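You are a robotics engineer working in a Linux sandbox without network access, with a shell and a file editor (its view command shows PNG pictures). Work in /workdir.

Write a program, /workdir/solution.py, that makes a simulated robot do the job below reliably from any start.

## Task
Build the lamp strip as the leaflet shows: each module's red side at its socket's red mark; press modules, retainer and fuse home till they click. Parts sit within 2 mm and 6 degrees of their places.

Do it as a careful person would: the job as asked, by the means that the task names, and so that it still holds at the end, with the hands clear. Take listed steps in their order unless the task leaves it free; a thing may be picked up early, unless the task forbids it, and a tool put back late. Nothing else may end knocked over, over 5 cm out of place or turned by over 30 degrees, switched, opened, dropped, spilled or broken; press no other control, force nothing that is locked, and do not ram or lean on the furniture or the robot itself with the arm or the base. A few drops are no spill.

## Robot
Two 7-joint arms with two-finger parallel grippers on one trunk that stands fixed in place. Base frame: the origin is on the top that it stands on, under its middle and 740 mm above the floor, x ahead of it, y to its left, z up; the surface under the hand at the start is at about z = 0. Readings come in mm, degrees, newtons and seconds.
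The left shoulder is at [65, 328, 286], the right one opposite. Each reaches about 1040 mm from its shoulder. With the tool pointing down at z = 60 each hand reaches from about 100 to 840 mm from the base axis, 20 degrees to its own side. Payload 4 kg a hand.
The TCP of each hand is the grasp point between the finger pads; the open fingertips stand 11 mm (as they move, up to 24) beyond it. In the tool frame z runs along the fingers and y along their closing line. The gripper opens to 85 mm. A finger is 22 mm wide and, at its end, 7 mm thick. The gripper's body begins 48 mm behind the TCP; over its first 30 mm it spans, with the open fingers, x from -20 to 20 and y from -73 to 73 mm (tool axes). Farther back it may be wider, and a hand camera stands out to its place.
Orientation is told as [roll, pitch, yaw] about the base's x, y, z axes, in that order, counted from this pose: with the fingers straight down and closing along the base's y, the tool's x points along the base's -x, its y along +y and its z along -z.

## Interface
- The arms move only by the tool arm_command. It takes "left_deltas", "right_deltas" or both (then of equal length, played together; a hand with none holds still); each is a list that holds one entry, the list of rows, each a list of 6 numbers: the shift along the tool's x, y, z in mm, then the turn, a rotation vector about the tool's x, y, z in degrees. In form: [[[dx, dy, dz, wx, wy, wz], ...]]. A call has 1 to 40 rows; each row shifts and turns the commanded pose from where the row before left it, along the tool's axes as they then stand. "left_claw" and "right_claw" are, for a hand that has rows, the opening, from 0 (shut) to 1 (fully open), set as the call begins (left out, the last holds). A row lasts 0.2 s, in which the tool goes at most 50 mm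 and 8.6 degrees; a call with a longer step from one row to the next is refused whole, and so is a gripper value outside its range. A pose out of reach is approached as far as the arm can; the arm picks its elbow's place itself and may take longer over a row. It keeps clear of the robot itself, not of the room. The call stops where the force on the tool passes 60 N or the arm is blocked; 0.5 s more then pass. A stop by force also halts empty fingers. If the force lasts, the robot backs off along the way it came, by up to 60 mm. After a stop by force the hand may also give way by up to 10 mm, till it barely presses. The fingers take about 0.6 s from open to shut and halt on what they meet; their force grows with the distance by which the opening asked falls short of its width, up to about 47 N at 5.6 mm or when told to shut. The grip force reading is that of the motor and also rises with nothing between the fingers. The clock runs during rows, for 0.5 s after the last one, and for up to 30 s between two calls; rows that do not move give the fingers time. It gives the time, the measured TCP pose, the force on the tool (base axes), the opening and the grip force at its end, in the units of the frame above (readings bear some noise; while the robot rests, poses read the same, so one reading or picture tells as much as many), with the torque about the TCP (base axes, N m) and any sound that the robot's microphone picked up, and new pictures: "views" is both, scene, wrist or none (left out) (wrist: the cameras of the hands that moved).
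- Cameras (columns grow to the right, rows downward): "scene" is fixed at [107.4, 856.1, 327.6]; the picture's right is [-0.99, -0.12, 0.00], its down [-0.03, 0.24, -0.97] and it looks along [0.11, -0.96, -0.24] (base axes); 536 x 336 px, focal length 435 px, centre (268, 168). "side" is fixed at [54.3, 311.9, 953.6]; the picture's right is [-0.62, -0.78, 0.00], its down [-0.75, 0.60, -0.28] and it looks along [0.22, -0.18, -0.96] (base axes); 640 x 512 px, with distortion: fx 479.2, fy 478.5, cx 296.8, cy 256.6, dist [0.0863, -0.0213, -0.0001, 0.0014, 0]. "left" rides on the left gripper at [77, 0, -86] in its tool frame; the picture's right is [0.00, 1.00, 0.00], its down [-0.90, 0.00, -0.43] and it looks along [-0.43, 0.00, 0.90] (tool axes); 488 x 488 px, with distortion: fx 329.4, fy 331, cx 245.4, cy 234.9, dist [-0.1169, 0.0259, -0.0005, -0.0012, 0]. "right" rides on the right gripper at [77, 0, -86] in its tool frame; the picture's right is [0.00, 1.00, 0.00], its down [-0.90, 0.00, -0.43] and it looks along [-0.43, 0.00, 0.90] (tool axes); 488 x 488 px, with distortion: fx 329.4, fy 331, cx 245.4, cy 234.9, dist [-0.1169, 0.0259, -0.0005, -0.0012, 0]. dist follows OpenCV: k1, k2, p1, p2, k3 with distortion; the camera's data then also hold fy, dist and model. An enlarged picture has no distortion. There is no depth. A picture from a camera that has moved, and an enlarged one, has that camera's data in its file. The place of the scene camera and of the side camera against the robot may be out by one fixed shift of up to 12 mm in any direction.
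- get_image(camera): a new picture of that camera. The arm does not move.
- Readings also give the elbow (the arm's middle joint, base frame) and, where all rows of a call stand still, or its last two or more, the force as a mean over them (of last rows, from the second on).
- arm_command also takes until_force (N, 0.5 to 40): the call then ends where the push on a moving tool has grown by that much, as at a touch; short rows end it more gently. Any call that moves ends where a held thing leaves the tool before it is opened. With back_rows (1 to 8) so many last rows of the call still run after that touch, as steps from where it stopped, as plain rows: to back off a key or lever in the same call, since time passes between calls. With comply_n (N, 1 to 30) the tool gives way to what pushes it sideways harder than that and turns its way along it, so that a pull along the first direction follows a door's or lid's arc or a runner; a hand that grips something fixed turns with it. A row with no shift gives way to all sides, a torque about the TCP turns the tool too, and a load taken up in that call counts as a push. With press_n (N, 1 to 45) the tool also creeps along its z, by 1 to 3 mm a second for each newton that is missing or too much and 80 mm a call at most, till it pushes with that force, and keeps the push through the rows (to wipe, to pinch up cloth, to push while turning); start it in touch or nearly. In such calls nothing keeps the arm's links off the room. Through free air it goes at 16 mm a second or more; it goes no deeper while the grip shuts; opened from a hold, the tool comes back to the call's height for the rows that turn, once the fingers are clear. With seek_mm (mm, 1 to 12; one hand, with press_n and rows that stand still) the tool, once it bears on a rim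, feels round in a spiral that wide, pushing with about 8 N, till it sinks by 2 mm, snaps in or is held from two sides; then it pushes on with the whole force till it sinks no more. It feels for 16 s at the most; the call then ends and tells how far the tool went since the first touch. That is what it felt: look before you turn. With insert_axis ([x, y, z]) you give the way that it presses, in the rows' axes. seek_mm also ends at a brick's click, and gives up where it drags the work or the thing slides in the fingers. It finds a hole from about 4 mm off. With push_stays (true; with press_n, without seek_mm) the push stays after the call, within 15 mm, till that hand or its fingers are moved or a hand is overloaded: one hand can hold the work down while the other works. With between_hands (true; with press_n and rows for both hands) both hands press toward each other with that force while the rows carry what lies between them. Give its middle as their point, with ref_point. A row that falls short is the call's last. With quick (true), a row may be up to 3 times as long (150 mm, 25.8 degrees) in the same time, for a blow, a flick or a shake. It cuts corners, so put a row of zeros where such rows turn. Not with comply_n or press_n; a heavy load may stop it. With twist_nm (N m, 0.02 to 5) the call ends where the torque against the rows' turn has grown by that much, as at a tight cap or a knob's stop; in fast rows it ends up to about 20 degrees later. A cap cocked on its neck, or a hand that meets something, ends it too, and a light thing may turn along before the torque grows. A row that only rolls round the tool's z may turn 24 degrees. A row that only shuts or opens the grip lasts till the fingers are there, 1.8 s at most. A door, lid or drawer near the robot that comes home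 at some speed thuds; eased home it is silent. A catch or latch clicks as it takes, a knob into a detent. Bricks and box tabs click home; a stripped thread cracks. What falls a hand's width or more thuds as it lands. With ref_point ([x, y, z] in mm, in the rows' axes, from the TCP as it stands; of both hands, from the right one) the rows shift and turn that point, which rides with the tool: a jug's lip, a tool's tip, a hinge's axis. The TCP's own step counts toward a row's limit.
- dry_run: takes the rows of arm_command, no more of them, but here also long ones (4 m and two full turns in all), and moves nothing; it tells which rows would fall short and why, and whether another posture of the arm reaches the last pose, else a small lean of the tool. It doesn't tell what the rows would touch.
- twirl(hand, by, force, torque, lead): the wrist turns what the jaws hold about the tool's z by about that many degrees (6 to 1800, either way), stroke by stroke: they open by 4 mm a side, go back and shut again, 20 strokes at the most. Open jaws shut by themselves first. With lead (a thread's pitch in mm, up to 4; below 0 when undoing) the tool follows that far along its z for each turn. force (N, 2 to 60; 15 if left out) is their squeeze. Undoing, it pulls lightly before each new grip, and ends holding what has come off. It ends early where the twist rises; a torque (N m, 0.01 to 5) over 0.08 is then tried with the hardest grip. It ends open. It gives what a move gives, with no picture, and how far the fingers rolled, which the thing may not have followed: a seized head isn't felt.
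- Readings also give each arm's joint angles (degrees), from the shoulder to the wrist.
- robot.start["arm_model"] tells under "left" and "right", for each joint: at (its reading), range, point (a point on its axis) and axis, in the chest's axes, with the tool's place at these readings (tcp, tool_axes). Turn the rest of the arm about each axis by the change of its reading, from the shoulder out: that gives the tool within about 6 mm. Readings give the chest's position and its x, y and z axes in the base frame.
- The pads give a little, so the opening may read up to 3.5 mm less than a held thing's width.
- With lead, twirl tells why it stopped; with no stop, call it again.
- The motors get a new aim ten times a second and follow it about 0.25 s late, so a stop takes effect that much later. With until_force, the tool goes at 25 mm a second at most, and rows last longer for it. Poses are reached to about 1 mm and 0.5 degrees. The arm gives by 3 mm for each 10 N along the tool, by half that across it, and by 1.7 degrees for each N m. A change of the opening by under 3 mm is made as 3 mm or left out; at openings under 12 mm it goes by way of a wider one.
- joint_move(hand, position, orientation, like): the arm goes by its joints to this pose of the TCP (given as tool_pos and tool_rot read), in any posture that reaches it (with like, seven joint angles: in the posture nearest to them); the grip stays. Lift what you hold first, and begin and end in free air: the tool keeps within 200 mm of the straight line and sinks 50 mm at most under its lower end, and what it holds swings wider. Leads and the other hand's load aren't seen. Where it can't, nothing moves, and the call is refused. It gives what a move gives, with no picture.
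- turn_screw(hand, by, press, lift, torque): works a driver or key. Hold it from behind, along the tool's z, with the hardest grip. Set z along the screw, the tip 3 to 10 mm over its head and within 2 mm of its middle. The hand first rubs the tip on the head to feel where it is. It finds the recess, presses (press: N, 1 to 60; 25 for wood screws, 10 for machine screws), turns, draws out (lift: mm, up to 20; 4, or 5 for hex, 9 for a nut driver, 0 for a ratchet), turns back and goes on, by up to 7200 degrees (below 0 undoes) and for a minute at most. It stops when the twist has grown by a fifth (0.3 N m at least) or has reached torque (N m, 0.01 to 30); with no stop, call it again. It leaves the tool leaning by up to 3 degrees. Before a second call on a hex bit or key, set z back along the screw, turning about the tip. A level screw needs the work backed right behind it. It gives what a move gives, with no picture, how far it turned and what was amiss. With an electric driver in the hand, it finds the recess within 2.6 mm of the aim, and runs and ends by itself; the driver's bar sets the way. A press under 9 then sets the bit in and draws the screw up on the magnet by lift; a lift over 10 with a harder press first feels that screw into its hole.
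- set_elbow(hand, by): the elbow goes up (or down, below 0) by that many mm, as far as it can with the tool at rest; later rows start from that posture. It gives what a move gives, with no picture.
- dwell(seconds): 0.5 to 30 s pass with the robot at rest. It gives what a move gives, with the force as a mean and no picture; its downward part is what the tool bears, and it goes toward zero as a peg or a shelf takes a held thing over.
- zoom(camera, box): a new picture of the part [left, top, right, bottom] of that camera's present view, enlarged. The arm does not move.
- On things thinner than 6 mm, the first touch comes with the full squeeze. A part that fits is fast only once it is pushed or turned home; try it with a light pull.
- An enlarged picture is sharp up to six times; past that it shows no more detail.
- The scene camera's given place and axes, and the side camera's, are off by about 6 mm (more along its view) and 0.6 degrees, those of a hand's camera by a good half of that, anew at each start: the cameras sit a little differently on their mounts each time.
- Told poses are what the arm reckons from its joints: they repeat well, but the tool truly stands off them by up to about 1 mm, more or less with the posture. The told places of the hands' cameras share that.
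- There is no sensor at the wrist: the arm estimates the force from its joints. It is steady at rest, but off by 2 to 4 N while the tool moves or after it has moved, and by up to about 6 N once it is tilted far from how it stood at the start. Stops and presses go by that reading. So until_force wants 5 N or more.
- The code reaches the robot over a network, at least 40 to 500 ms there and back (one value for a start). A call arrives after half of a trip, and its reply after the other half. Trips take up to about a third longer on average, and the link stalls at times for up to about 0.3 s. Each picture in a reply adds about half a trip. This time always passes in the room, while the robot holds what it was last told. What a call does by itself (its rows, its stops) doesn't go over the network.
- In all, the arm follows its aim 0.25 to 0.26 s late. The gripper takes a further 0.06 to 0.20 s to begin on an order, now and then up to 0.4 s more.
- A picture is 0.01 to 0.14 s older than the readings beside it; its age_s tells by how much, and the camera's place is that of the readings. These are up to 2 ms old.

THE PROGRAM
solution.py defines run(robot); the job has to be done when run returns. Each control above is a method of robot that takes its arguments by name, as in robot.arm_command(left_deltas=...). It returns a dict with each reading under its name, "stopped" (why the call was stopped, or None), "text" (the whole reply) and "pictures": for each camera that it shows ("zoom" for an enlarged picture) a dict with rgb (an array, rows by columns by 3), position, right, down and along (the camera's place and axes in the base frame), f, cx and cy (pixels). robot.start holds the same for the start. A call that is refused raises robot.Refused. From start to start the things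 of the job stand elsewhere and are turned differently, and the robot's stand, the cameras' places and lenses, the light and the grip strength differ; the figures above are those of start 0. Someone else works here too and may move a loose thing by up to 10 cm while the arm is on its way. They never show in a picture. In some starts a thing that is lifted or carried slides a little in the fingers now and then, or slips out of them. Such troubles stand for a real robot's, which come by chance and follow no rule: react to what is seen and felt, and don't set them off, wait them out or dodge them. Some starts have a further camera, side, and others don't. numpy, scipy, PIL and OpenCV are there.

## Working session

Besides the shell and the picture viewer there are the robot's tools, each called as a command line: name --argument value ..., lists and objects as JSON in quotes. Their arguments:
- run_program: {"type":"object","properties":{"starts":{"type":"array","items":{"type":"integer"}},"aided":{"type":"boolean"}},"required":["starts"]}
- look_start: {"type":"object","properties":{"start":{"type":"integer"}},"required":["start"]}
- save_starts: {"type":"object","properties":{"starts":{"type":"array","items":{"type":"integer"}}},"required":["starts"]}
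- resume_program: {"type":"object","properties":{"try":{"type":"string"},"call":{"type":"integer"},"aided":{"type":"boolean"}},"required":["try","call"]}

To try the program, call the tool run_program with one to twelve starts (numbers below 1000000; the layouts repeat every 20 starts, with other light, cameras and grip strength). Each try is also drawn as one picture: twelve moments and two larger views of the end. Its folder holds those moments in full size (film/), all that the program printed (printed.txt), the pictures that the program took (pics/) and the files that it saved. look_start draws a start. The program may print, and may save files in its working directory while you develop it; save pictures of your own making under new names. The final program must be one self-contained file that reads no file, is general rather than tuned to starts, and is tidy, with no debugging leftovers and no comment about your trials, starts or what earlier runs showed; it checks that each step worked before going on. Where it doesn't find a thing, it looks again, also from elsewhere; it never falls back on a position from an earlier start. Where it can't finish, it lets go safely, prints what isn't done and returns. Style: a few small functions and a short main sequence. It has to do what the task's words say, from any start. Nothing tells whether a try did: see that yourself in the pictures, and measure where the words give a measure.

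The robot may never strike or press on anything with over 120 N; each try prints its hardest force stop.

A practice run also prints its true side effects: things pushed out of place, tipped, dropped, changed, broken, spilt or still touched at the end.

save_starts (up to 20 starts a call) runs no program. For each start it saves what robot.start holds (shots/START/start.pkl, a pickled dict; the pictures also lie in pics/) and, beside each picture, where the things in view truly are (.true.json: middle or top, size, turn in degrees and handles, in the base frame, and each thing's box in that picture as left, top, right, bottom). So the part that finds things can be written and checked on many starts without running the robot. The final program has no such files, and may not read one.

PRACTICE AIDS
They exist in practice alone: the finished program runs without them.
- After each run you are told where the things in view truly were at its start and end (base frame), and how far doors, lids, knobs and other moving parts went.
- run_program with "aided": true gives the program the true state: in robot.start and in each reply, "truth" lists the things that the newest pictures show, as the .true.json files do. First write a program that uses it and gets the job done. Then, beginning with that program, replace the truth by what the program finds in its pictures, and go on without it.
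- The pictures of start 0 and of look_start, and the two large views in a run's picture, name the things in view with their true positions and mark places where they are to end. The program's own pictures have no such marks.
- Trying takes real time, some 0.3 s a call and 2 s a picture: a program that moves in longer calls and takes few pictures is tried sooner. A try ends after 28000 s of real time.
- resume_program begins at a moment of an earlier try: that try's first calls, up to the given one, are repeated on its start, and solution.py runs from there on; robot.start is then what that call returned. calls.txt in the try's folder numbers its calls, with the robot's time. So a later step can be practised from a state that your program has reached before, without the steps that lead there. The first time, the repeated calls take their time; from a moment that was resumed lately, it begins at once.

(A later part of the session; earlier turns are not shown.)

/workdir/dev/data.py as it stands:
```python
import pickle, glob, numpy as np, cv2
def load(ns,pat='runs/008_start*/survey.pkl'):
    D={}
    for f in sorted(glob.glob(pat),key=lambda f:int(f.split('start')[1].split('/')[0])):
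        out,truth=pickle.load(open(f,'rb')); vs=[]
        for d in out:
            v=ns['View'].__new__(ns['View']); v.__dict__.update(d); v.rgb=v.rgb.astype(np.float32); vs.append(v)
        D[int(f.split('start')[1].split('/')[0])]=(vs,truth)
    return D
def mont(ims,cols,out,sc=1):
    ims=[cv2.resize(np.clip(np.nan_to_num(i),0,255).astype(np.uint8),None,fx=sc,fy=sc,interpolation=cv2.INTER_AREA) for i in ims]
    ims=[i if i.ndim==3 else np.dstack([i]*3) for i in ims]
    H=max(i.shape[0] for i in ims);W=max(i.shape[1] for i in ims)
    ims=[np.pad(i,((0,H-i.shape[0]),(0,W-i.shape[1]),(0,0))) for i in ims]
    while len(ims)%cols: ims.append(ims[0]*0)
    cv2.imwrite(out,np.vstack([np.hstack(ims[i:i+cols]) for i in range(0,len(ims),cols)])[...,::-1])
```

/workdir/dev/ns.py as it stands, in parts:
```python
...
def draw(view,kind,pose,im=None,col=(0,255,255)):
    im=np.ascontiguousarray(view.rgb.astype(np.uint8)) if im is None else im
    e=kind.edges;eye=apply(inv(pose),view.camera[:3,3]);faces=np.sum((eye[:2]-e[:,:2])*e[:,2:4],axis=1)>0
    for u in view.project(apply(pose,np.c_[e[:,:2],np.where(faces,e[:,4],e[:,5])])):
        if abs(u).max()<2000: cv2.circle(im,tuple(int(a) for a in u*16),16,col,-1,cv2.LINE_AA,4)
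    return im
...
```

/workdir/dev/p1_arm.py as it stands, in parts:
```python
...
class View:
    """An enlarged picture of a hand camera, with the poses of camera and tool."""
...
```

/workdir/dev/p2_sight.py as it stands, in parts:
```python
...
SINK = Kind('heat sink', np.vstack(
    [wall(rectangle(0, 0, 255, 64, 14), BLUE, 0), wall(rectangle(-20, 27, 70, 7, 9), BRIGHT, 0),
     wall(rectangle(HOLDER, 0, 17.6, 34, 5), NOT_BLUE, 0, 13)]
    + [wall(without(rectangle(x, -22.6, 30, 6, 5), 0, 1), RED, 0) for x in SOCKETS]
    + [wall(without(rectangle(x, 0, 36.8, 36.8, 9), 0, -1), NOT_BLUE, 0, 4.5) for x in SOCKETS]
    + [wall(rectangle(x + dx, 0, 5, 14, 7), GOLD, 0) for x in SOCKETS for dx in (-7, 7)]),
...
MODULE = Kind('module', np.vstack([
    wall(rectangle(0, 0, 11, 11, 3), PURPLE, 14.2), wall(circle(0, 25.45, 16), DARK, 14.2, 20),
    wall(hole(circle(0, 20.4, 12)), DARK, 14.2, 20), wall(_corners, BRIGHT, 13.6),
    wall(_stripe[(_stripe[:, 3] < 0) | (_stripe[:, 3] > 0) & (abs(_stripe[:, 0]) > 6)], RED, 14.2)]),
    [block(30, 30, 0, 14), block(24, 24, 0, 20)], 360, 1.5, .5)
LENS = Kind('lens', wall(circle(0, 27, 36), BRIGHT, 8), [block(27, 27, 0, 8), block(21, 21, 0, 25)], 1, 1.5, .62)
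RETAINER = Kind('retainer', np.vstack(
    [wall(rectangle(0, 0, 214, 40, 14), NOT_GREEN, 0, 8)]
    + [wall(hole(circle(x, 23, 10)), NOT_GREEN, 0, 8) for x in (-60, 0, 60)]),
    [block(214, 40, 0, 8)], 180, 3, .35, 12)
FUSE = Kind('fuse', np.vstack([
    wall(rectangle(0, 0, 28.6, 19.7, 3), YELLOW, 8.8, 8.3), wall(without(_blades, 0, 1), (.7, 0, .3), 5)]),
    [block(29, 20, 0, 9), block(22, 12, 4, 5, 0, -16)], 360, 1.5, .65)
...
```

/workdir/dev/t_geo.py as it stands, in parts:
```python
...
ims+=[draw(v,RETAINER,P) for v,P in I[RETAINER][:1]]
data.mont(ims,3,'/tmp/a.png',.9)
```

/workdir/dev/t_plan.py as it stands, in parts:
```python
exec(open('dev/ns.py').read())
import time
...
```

```bash
cd /workdir; cat runs/009_start0/calls.txt; head -120 runs/009_start7/printed.txt | cut -c1-200 | sed 's/\["right joints.*//'
```

```text
1 1.3 s arm_command
2 4.7 s joint_move
3 9.3 s arm_command
4 10.6 s arm_command
5 23.3 s joint_move
6 27.4 s arm_command
7 33.0 s arm_command
found heat sink 0.84 [243.1  95.1  34.8] -90
located heat sink 0.83 [248.9  85.2  38.3] -89.8
located heat sink 0.98 [240.3  85.9  39.7] -89.9
located heat sink 0.9 [249.   93.1  39.6] -89.9
mount left [1.5 2.2 3.1] [-0.63 -0.32  0.25] [244.8  89.6  38.4] 0.063
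located heat sink 0.94 [246.7  95.4  35.6] -89.6
located heat sink 0.97 [247.   88.6  33. ] -89.7
located heat sink 0.95 [239.1  92.6  33.1] -89.7
mount right [-0.3  6.2 -1.6] [ 0.15 -0.08  0.9 ] [243.1  90.6  37. ] 0.069
found heat sink 0.89 [243.3  92.5  36.5] -91
found retainer 0.89 [361.7  90.3  18.8] 90
found module 0.91 [357.1 255.4   2.5] -11
found module 0.87 [290.4 366.8   2.1] 42
found module 0.84 [159.4 211.    1.5] -142
found fuse 1.0 [433.8 -63.6  10.3] 69
found stand 1.0 [ 359.4 -107.8    8.6] -1
found lens 1.0 [423.9  54.8   9.2] 0
found lens 0.92 [ 380.2 -166.8    5. ] -9
found lens 0.89 [174.1 -45.3   5.1] 8
way module True left cost 2.3 44 44 [243.  53.  36.] [ 18.  32.   0. 133.  12.  16. -19.] [ 57.  28.   0. 126.   0.  26.  34.]
located module 0.97 [358.4 253.4   7. ] -10.4
  hover 0.99 [0.89 0.27]
  down None [-0.5, 0.3, 0.8]
  gap 30.0 46.8 [-0.6, 0.0, 0.9]
  in hand 0.7 [-0.37  0.09 -0.13] [ 0.05 -0.62  0.12]
located heat sink 0.64 [245.   89.2  38.8] -90.2
  in hand 0.64 [ 0.05  0.01 -0.04] [-0.19 -0.06 -0.09]
  in hand 0.61 [ 0.06  0.01 -0.1 ] [-0.16 -0.07  0.02]
  miss [-0.15 -0.49  3.1 ] [-0.28 -0.35  0.18]
  in hand 0.64 [ 0.01 -0.01 -0.03] [0.01 0.   0.03]
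  miss [-0.31 -0.41  0.07] [ 0.15  0.2  -0.26]
  in hand 0.67 [-0.01 -0.02 -0.  ] [ 0.03 -0.03  0.05]
  miss [0.49 0.7  0.21] [-0.36  0.19  0.27]
  in hand 0.66 [0.01 0.01 0.01] [ 0.01  0.02 -0.03]
  miss [-0.43 -0.53  0.04] [ 0.19 -0.27 -0.3 ]
  in hand 0.66 [-0.05  0.02  0.04] [-0.17 -0.15  0.01]
  miss [ 0.27  0.48 -0.24] [0.03 0.1  0.21]
   touch None height 0.3 [-1.6, 2.1, 7.2] 30.0 ["left joints allow a turn about the tool's z of: [210.0, -270.0]"]
  in hand 0.64 [-0.02 -0.03  0.05] [ 0.17  0.21 -0.08]
  at [0.26 0.04 0.6 ] [-0.2  0.2  0.1]
   press None height -0.8 [-5.9, 9.7, 44.0] 30.0 ["left joints allow a turn about the tool's z of: [210.0, -270.0]", 'heard: snap']
  in hand 0.67 [ 0.04 -0.01  0.12] [-0.03 -0.34 -0.04]
  at [-0.08  0.16 -0.27] [ 0.1 -0.4  0.1]
   open None height -0.8 [-0.6, 1.1, 0.8] 43.7 ["left joints allow a turn about the tool's z of: [210.0, -270.0]"]
  after 0.9 [-0.39 -0.52  0.07] [ 0.1 -0.3 -0.2]
way module False left cost 2.0 44 44 [ 187. -134.    6.] [-12.  32.   0. 135.  -7.  23. -24.] [77. 50.  0. 84.  3. 57. 11.]
located module 1.0 [291.  363.9   6.8] 41.2
  hover 0.9 [1.11 0.25]
  hover 0.87 [0.59 0.36]
  down None [-0.8, 1.6, -0.2]
  gap 30.0 47.0 [-1.0, 1.5, 0.0]
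  in hand 0.63 [ 0.75  0.07 -3.69] [-0.24  0.51  0.08]
way module True left cost 1.9 44 44 [245. 109.  39.] [75. 43.  0. 99. -0. 38. 15.] [ 50.  24.   0. 134.   0.  22.  40.]
located module 0.97 [ 187.3 -133.8    6.8] -90.3
  hover 0.93 [0.53 0.42]
  down None [0.9, 1.0, 0.2]
  gap 30.0 46.4 [0.5, 1.2, -0.5]
  in hand 0.64 [ 0.15  0.09 -0.59] [ 0.05 -0.   -0.03]
located heat sink 0.56 [244.3  89.5  38.3] -90.4
  in hand 0.66 [ 0.15 -0.02 -4.36] [-0.13 -0.45 -0.14]
  in hand 0.66 [ 0.03  0.01 -0.07] [-0.14 -0.35  0.21]
  miss [-0.54 -0.84  3.72] [-0.37 -0.07  0.32]
  in hand 0.63 [ 0.1  -0.01 -0.1 ] [-0.02  0.27 -0.19]
  miss [ 0.59 -0.09  0.08] [ 0.37 -0.07 -0.36]
  in hand 0.64 [-0.11  0.    0.15] [-0.04 -0.12  0.08]
  miss [ 0.48  0.2  -0.02] [-0.07 -0.13  0.06]
  in hand 0.67 [-0.04 -0.    0.04] [ 0.05 -0.05 -0.07]
  miss [-0.68 -0.13 -0.2 ] [-0.06 -0.05 -0.02]
  in hand 0.66 [ 0.05  0.   -0.06] [-0.11 -0.11  0.12]
  miss [ 0.47  0.06 -0.28] [-0.19 -0.17  0.11]
   touch None height -0.2 [0.5, 3.2, 5.6] 30.0 ["left joints allow a turn about the tool's z of: [210.0, -290.0]"]
  in hand 0.66 [ 0.03  0.   -0.02] [ 0.1   0.15 -0.05]
  at [-0.06  0.17  0.75] [ 0.1 -0.1  0.1]
   press None height -1.3 [-4.3, 7.4, 42.8] 30.0 ["left joints allow a turn about the tool's z of: [210.0, -290.0]", 'heard: snap']
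  in hand 0.73 [-0.14 -0.01  0.36] [-0.16 -0.5  -0.04]
  at [-0.16 -0.09 -0.1 ] [ 0.3 -0.6  0. ]
   open None height -1.0 [1.1, 2.4, -0.7] 43.7 ["left joints allow a turn about the tool's z of: [210.0, -290.0]"]
  after 0.93 [-0.61 -0.55  0.38] [ 0.2 -0.5 -0.1]
way module True right cost 2.1 44 44 [245. 170.  39.] [ 78.  48.   0.  89.  -4.  39. -38.] [70. 45.  0. 87. -0. 48. 20.]
located module 0.99 [158.2 206.3   5.3] -141.7
  hover 0.97 [3.04 0.29]
  hover 0.99 [0.82 0.26]
  down None [-0.6, 0.1, 0.5]
  gap 30.0 47.1 [-0.5, -0.2, 0.7]
  in hand 0.79 [-0.2  -0.05 -0.3 ] [ 0.18  0.08 -0.95]
located heat sink 0.63 [241.1  91.5  37. ] -90.6
  in hand 0.74 [ 0.15  0.01 -0.1 ] [0.05 0.62 0.17]
  in hand 0.79 [-0.05 -0.01  0.03] [ 0.18  0.01 -0.17]
  miss [-1.94  2.91  1.12] [-0.13 -0.03  0.11]
  in hand 0.76 [ 0.11 -0.02 -0.16] [0.13 0.07 0.04]
  miss [ 0.66 -0.04  0.59] [ 0.08 -0.12 -0.14]
  in hand 0.76 [-0.08  0.    0.12] [-0.02  0.01  0.06]
  miss [-0.27 -0.15 -0.69] [ 0.07 -0.09 -0.08]
  in hand 0.79 [-0.01 -0.01  0.01] [ 0.07 -0.11  0.02]
  miss [-0.11  0.23  0.39] [ 0.2  -0.19 -0.09]
  in hand 0.76 [ 0.11 -0.   -0.15] [-0.01  0.09 -0.1 ]
  miss [ 0.49 -0.06  0.19] [-0.45  0.29  0.32]
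   touch None height 1.2 [-0.1, -2.7, 7.0] 30.0 
  in hand 0.77 [-0.09  0.    0.11] [ 0.   -0.09  0.08]
  at [-0.18  0.37  0.87] [ 0.3  0.2 -0.1]
   press None height 0.1 [-4.4, -16.1, 44.4] 30.0 
  in hand 0.76 [-0.01  0.02  0.23] [-0.09  0.43  0.16]
  at [-0.34  0.17  0.01] [ 0.4 -0.2  0. ]
   open None height 0.1 [0.6, -1.2, 0.5] 43.7 
  after 0.97 [ 0.18 -0.14  0.59] [0.4 0.3 0.2]
way lens True right cost 0.7 35.6 35.6 [242. 172.  52.] [ 47.  47.   0.  88.   0.  45. -32.] [70. 43.  0. 86. -0. 51. 19.]
located lens 0.97 [422.3  55.6   5.4] 2.8
  hover 0.97 [3.19 0.32]
  hover 1.0 [1.14 0.56]
  hover 0.94 [0.94 0.25]
  down None [-0.9, -1.2, 2.8]
  gap 21.5 46.8 [-0.8, -1.5, 3.6]
  in hand 0.72 [-0.6  -0.06  0.38] [-0.04 -0.11  0.  ]
located heat sink 0.48 [240.9  90.9  37. ] -90.6
  in hand 0.5 [ 0.67  0.13 -1.75] [0.01 0.18 0.01]
  in hand 0.75 [-0.42 -0.11  0.76] [ 0.17 -0.39 -0.  ]
  miss [-0.83  2.65  1.98] [ 0.52 -0.09 -0.04]
  in hand 0.75 [-0.07 -0.    0.11] [ 0.08 -0.1  -0.  ]
  miss [-0.09  0.37 -0.24] [ 0.06  0.28 -0.07]
  in hand 0.75 [-0.    0.01 -0.  ] [ 0.02 -0.03 -0.  ]
```

View /workdir/runs/009_start7/film.png

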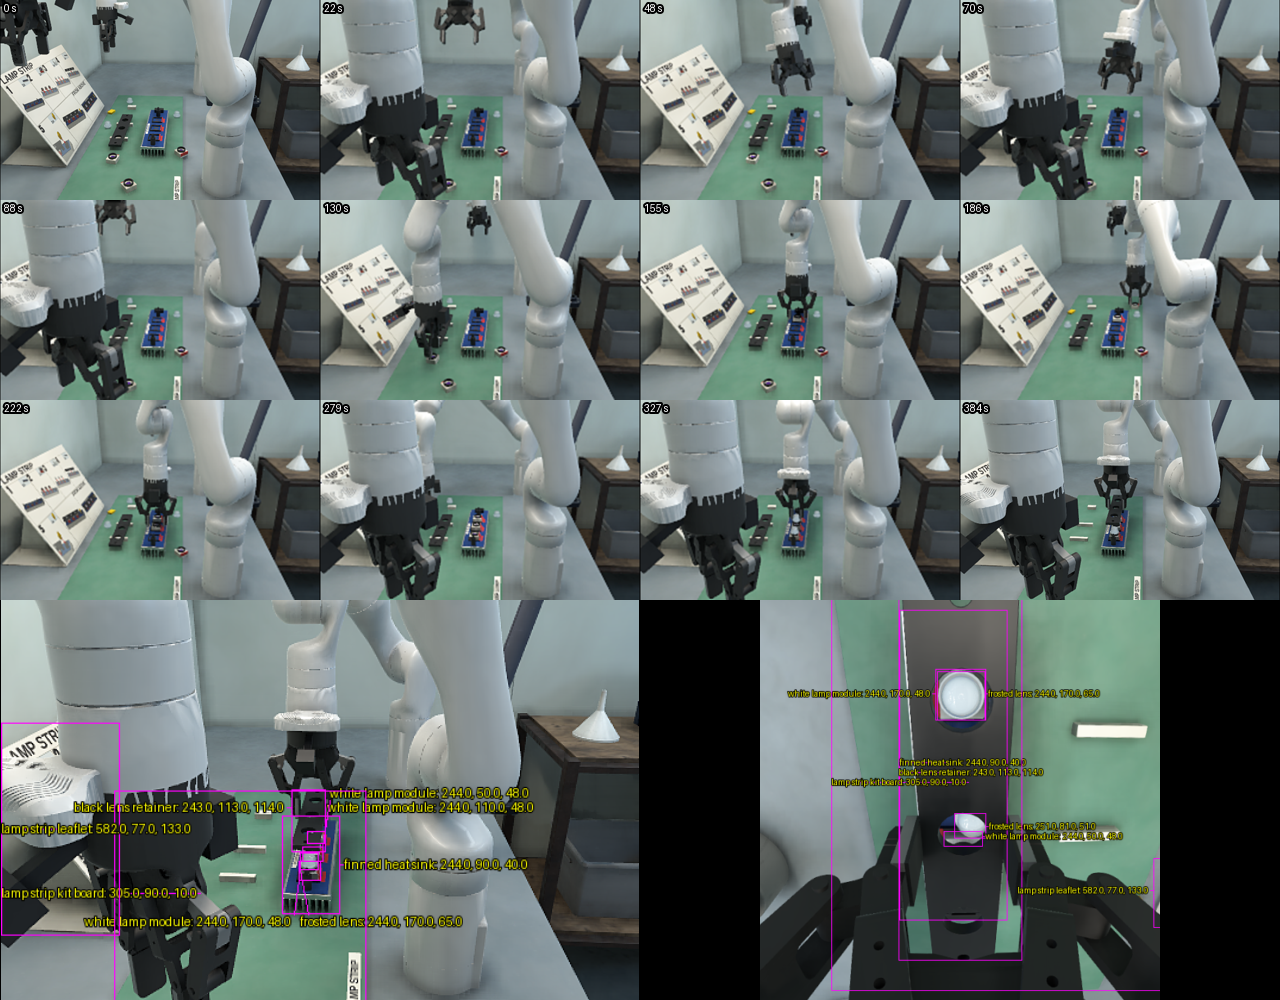

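```bash
cd /workdir && cat > dev/t_dump.py <<'E'
exec(open('dev/ns.py').read())
def loadd(run):
    o=[]
    for d in pickle.load(open(f'runs/{run}/dump.pkl','rb')):
        v=View.__new__(View);v.__dict__.update(d);v.rgb=v.rgb.astype(np.float32);v.k={k.name:k for k in(SINK,MODULE,LENS,FUSE,RETAINER)}[v.kind];o.append(v)
    return o
def show(V,idx,cols=5,sc=.6,dots=True):
    ims=[]
    for i in idx:
        v=V[i];im=draw(v,v.k,v.part) if dots else np.ascontiguousarray(v.rgb.astype(np.uint8));cv2.putText(im,'%d %s %.2f'%(i,v.tag,v.share),(5,25),0,.9,(255,255,0),2);ims.append(im)
    data.mont(ims,cols,'/tmp/a.png',sc)
E
cat > /tmp/w.py <<'E'
exec(open('dev/t_dump.py').read())
V=loadd('009_start7');print(''.join(v.kind[0] if v.tag=='hand' else '|' for v in V),len(V))
n=len(V)
show(V,[0,1,4,8,9,31,32,33,34,39,n-20,n-19,n-18,n-14,n-11,n-10,n-9,n-6,n-3,n-1])
E
python3 /tmp/w.py; sed -n 121,150p runs/009_start7/printed.txt | cut -c1-120
```

```text
mmmmmmmmm|mmmmmmmmmm|mmmmmmmmm|llllllll|llllllll|llllllll|r 59
  miss [-0.07  0.32 -0.25] [ 0.15 -0.26 -0.04]
  in hand 0.75 [ 0.06 -0.   -0.11] [-0.    0.15 -0.  ]
  miss [-0.01  0.22 -0.36] [ 0.   -0.25 -0.05]
  in hand 0.75 [-0.07  0.    0.13] [ 0.04 -0.15 -0.  ]
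  miss [-0.21 -0.78  0.55] [ 0.11  0.21 -0.04]
   touch None height 0.9 [0.0, -1.4, 7.7] 21.1 ["right joints allow a turn about the tool's z of: [230.0, -200.0]"]
  in hand 0.67 [-1.5   0.01  0.35] [0.09 5.61 0.01]
  at [0.38 0.02 0.87] [-1.4  5.3 -0. ]
   open None height 1.2 [0.6, 0.0, 1.8] 35.9 ["right joints allow a turn about the tool's z of: [230.0, -200.0]"]
  after 0.81 [0.14 0.02 0.28] [-0.2  0.1  0. ]
way lens True right cost 0.9 35.6 35.6 [241. 111.  52.] [ 27.  34.   0. 123.  -0.  23.  40.] [68. 38.  0. 98. -0. 45. 22
located lens 0.97 [ 382.7 -167.5    5.6] -8.6
  hover 1.0 [2.16 0.2 ]
  hover 0.97 [0.86 0.59]
  down None [1.2, 0.0, 2.7]
  gap 21.1 46.8 [1.6, 0.2, 3.9]
  in hand 0.5 [ 3.33 -0.06 -4.61] [-0.14 -4.58 -0.  ]
located heat sink 0.68 [241.7  90.9  37.1] -90.6
  in hand 0.5 [ 1.18  0.07 -2.72] [ 0.06  1.76 -0.  ]
  in hand 0.61 [ 2.23  0.32 -7.32] [ 0.2   5.29 -0.04]
  miss [-1.52 -2.89 -4.79] [-5.2  -0.42 -0.14]
  in hand 0.61 [ 0.93 -0.14 -5.72] [0.05 4.78 0.04]
  miss [ 0.31 -2.48 -4.44] [-4.91 -0.09 -0.04]
  in hand 0.72 [ 0.19 -0.34 -3.64] [-0.32  3.36  0.05]
  miss [-0.37 -2.69 -3.3 ] [-3.41  0.7   0.12]
  in hand 0.69 [-0.06 -0.09 -1.18] [-0.22  1.22 -0.03]
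  miss [ 0.58 -0.18 -0.27] [-1.13  0.19  0.15]
  in hand 0.69 [-0.07 -0.08 -0.24] [-0.12  0.33 -0.01]
  miss [-0.28  0.18 -0.51] [-0.12  0.12  0.18]
   touch None height -3.2 [1.0, 1.9, 2.5] 21.1 ["right joints allow a turn about the tool's z of: [250.0, -210.0]"]
```

View /tmp/a.png

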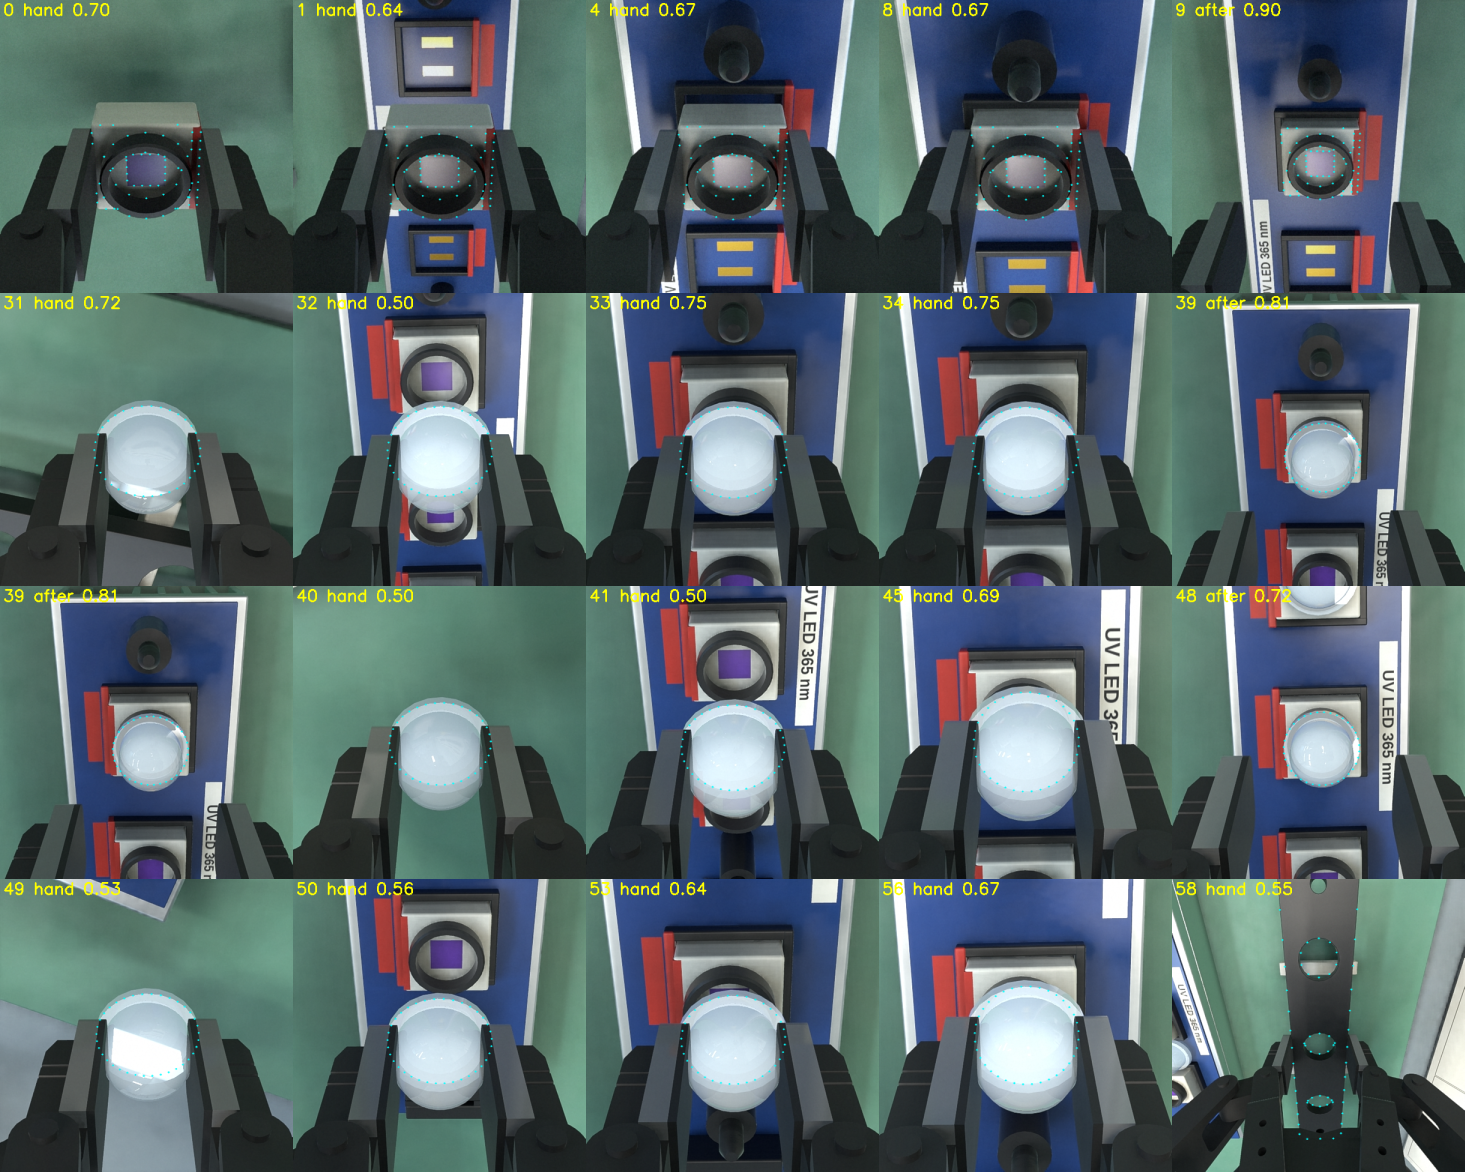

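```bash
cd /workdir && cat > /tmp/w.py <<'E'
exec(open('dev/t_dump.py').read())
V=loadd('009_start7')
ims=[]
for i in (31,33,40,41,49,53):
    im=V[i].rgb[130:420,100:390];ims.append(np.clip((im-90)*1.9,0,255))
data.mont([cv2.resize(i,None,fx=1.6,fy=1.6,interpolation=cv2.INTER_CUBIC) for i in ims],3,'/tmp/a.png')
E
python3 /tmp/w.py; cat runs/009_start0/printed.txt; python3 - <<'E'
import json,glob
print(sorted(glob.glob('/workdir/runs/009_start0/*')))
E
```

```text
TROUBLE the right hand did not arrive (None)
['/workdir/runs/009_start0/calls.txt', '/workdir/runs/009_start0/dump.pkl', '/workdir/runs/009_start0/film', '/workdir/runs/009_start0/film.png', '/workdir/runs/009_start0/pics', '/workdir/runs/009_start0/printed.txt', '/workdir/runs/009_start0/solution.py']
```

View /tmp/a.png

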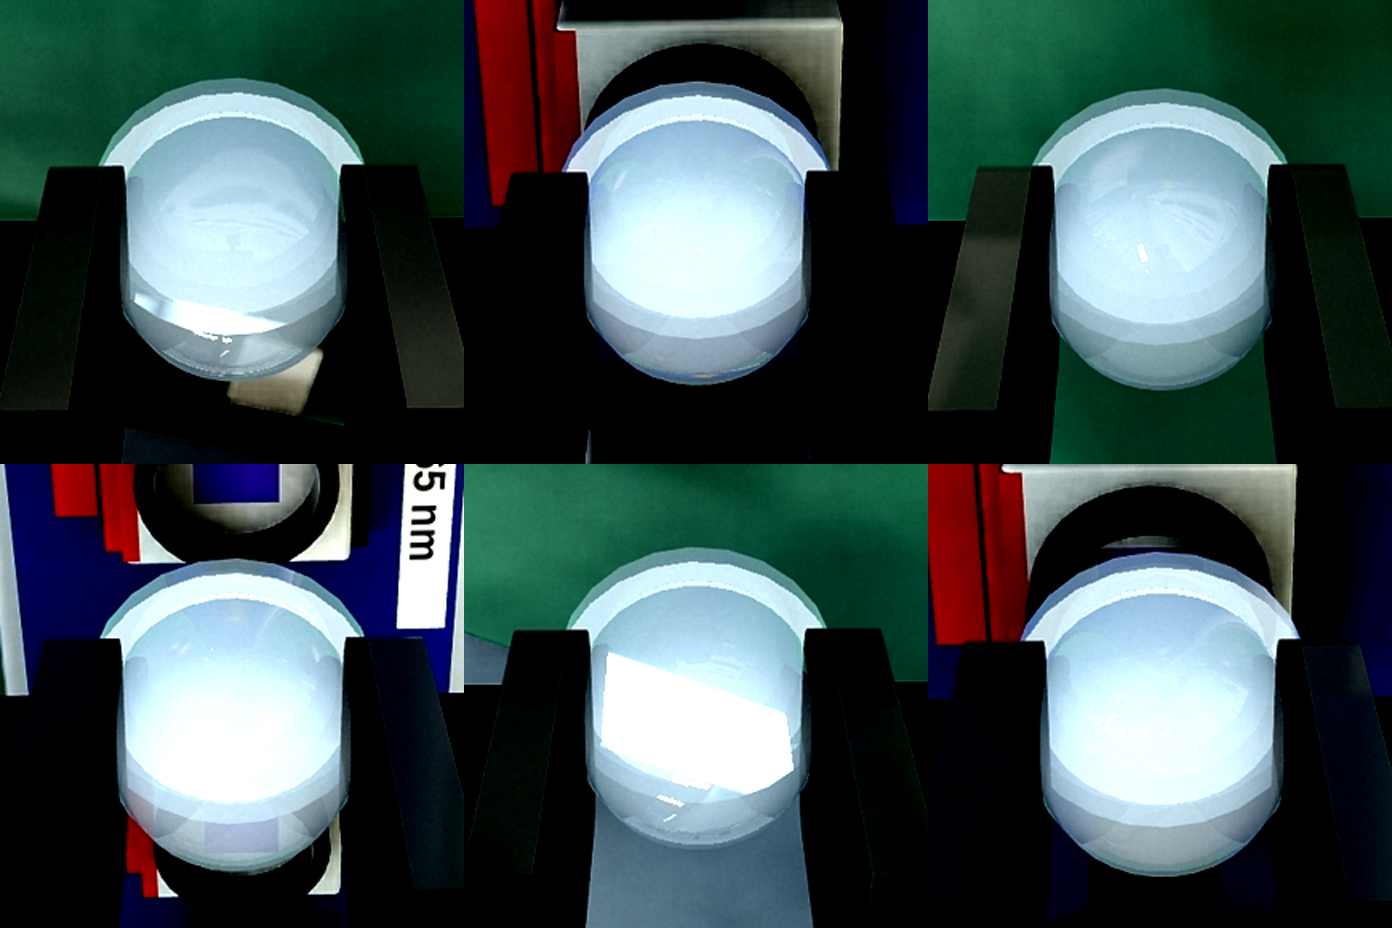

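View /workdir/runs/009_start0/film.png

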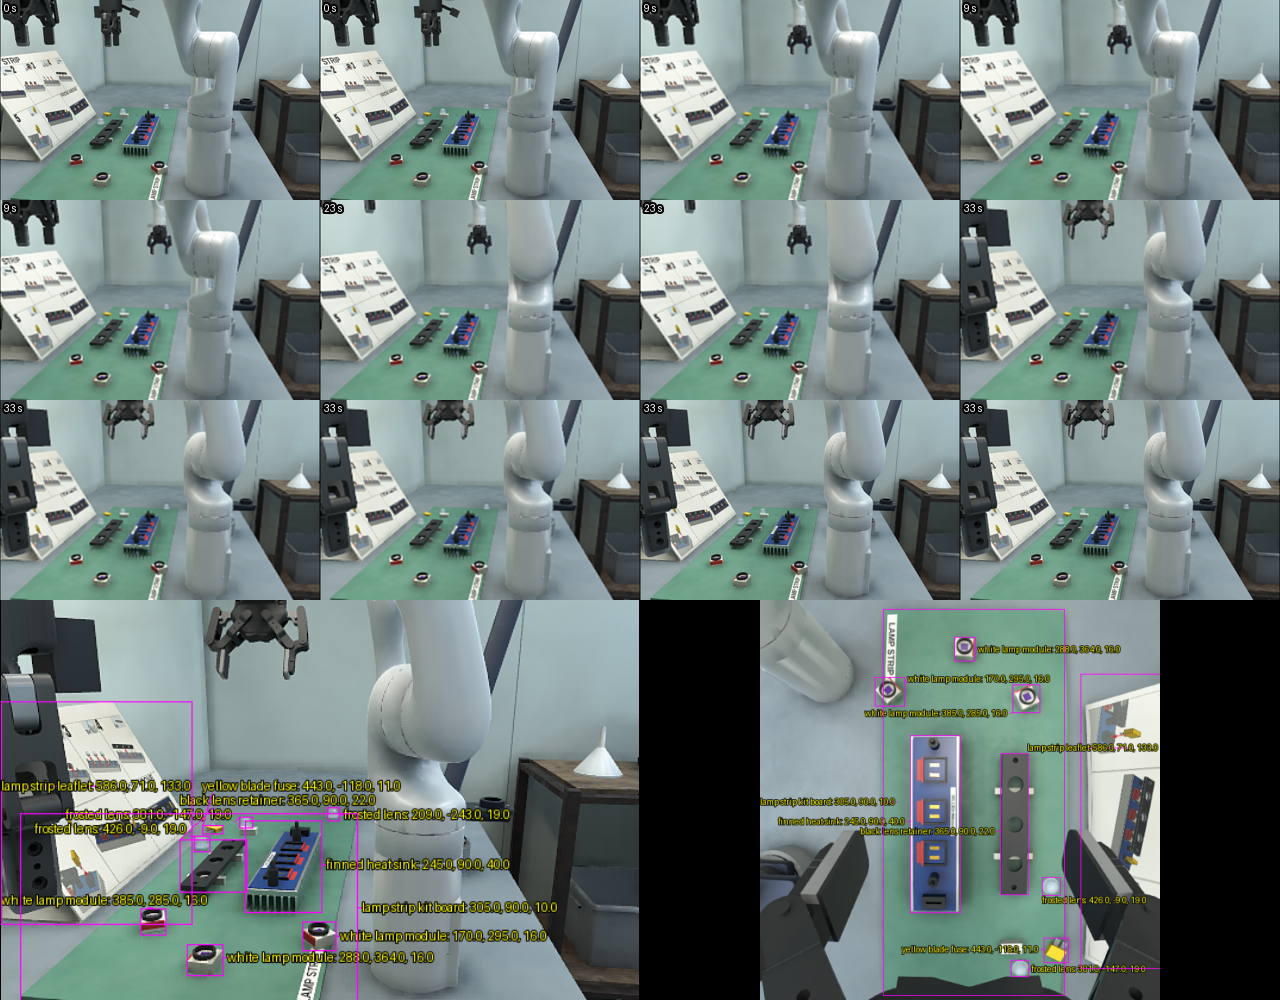

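```bash
cd /workdir && cat > solution.py <<'E'
def run(robot):
    print(robot.start['text'])
E
head -8 runs/009_start7/calls.txt
```

```text
1 1.4 s arm_command
2 4.8 s joint_move
3 9.3 s arm_command
4 10.2 s arm_command
5 14.2 s joint_move
6 17.2 s arm_command
7 22.5 s arm_command
8 22.6 s zoom
```

resume_program --try "009_start0" --call 7

```text
start 0: the program ran to its end; ended at 33 s after 0 calls; force stops 0; side effects: none; picture: runs/010_start0/film.png
truly, at the start (base frame, mm): finned heat sink middle [245.0, 90.0, 40.0], turned -90.0 degrees; frosted lens middle [209.0, -243.0, 19.0], turned 52.0 degrees; frosted lens middle [381.0, -147.0, 19.0], turned 8.0 degrees; frosted lens middle [426.0, -9.0, 19.0], turned -58.0 degrees; white lamp module middle [170.0, 295.0, 16.0], turned 132.0 degrees; white lamp module middle [288.0, 364.0, 16.0], turned 86.0 degrees; white lamp module middle [385.0, 285.0, 16.0], turned -154.0 degrees; black lens retainer middle [365.0, 90.0, 22.0], turned -90.0 degrees; yellow blade fuse middle [443.0, -118.0, 11.0], turned 47.0 degrees; lamp strip leaflet middle [586.0, 71.0, 133.0], turned -89.0 degrees; lamp strip kit board middle [305.0, 90.0, 10.0], turned -90.0 degrees; beige work t-shirt middle [325.0, 686.0, 41.0], its own corners (two of the hem, then the upper outer ends) [[189.0, 730.0, 2.0], [325.0, 705.0, 1.0], [239.0, 609.0, 3.0], [255.0, 765.0, 1.0]], the middle of its top edge [464.0, 677.0, 9.0], 13% lying open
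truly, at the end (base frame, mm): finned heat sink middle [245.0, 90.0, 40.0], turned -90.0 degrees; frosted lens middle [209.0, -243.0, 19.0], turned 52.0 degrees; frosted lens middle [381.0, -147.0, 19.0], turned 8.0 degrees; frosted lens middle [426.0, -9.0, 19.0], turned -58.0 degrees; white lamp module middle [170.0, 295.0, 16.0], turned 132.0 degrees; white lamp module middle [288.0, 364.0, 16.0], turned 86.0 degrees; white lamp module middle [385.0, 285.0, 16.0], turned -154.0 degrees; black lens retainer middle [365.0, 90.0, 22.0], turned -90.0 degrees; yellow blade fuse middle [443.0, -118.0, 11.0], turned 47.0 degrees; beige work t-shirt middle [325.0, 686.0, 41.0], its own corners (two of the hem, then the upper outer ends) [[189.0, 730.0, 2.0], [325.0, 705.0, 1.0], [239.0, 609.0, 3.0], [255.0, 765.0, 1.0]], the middle of its top edge [464.0, 677.0, 9.0], 13% lying open; lamp strip kit board middle [305.0, 90.0, 10.0], turned -90.0 degrees; lamp strip leaflet middle [586.0, 71.0, 133.0], turned -89.0 degrees
clock: 33.0
left_tool_pos: [290.5, 628.4, 229.6]
left_tool_rot: [0.2, -0.2, -127.1]
left_contact_force: [-0.2, 0.8, -0.8]
left_wrist_torque: [-0.17, -0.09, 0.06]
left_finger_gap: 85.3
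left_grasp_force: 0.0
left_joint angles: [-36.5, 14.5, 20.3, 105.6, -5.9, 61.1, 6.2]
left_elbow: [142.9, 399.1, 693.1]
right_tool_pos: [285.7, 110.8, 325.8]
right_tool_rot: [0.2, 25.4, -89.5]
right_contact_force: [-2.7, 0.9, -2.8]
right_wrist_torque: [0.1, -0.56, 0.05]
right_finger_gap: 85.3
right_grasp_force: 0.1
right_joint angles: [31.7, 13.2, -27.3, 95.3, -9.5, 51.8, 37.7]
right_elbow: [141.9, -286.0, 696.0]
right joints allow a turn about the tool's z of: [220.0, -200.0]
chest position: [-0.2, -0.0, 285.9]
chest axes: [[1.0, 0.0, 0.0], [0.0, 1.0, 0.0], [0.0, 0.0, 1.0]]
```

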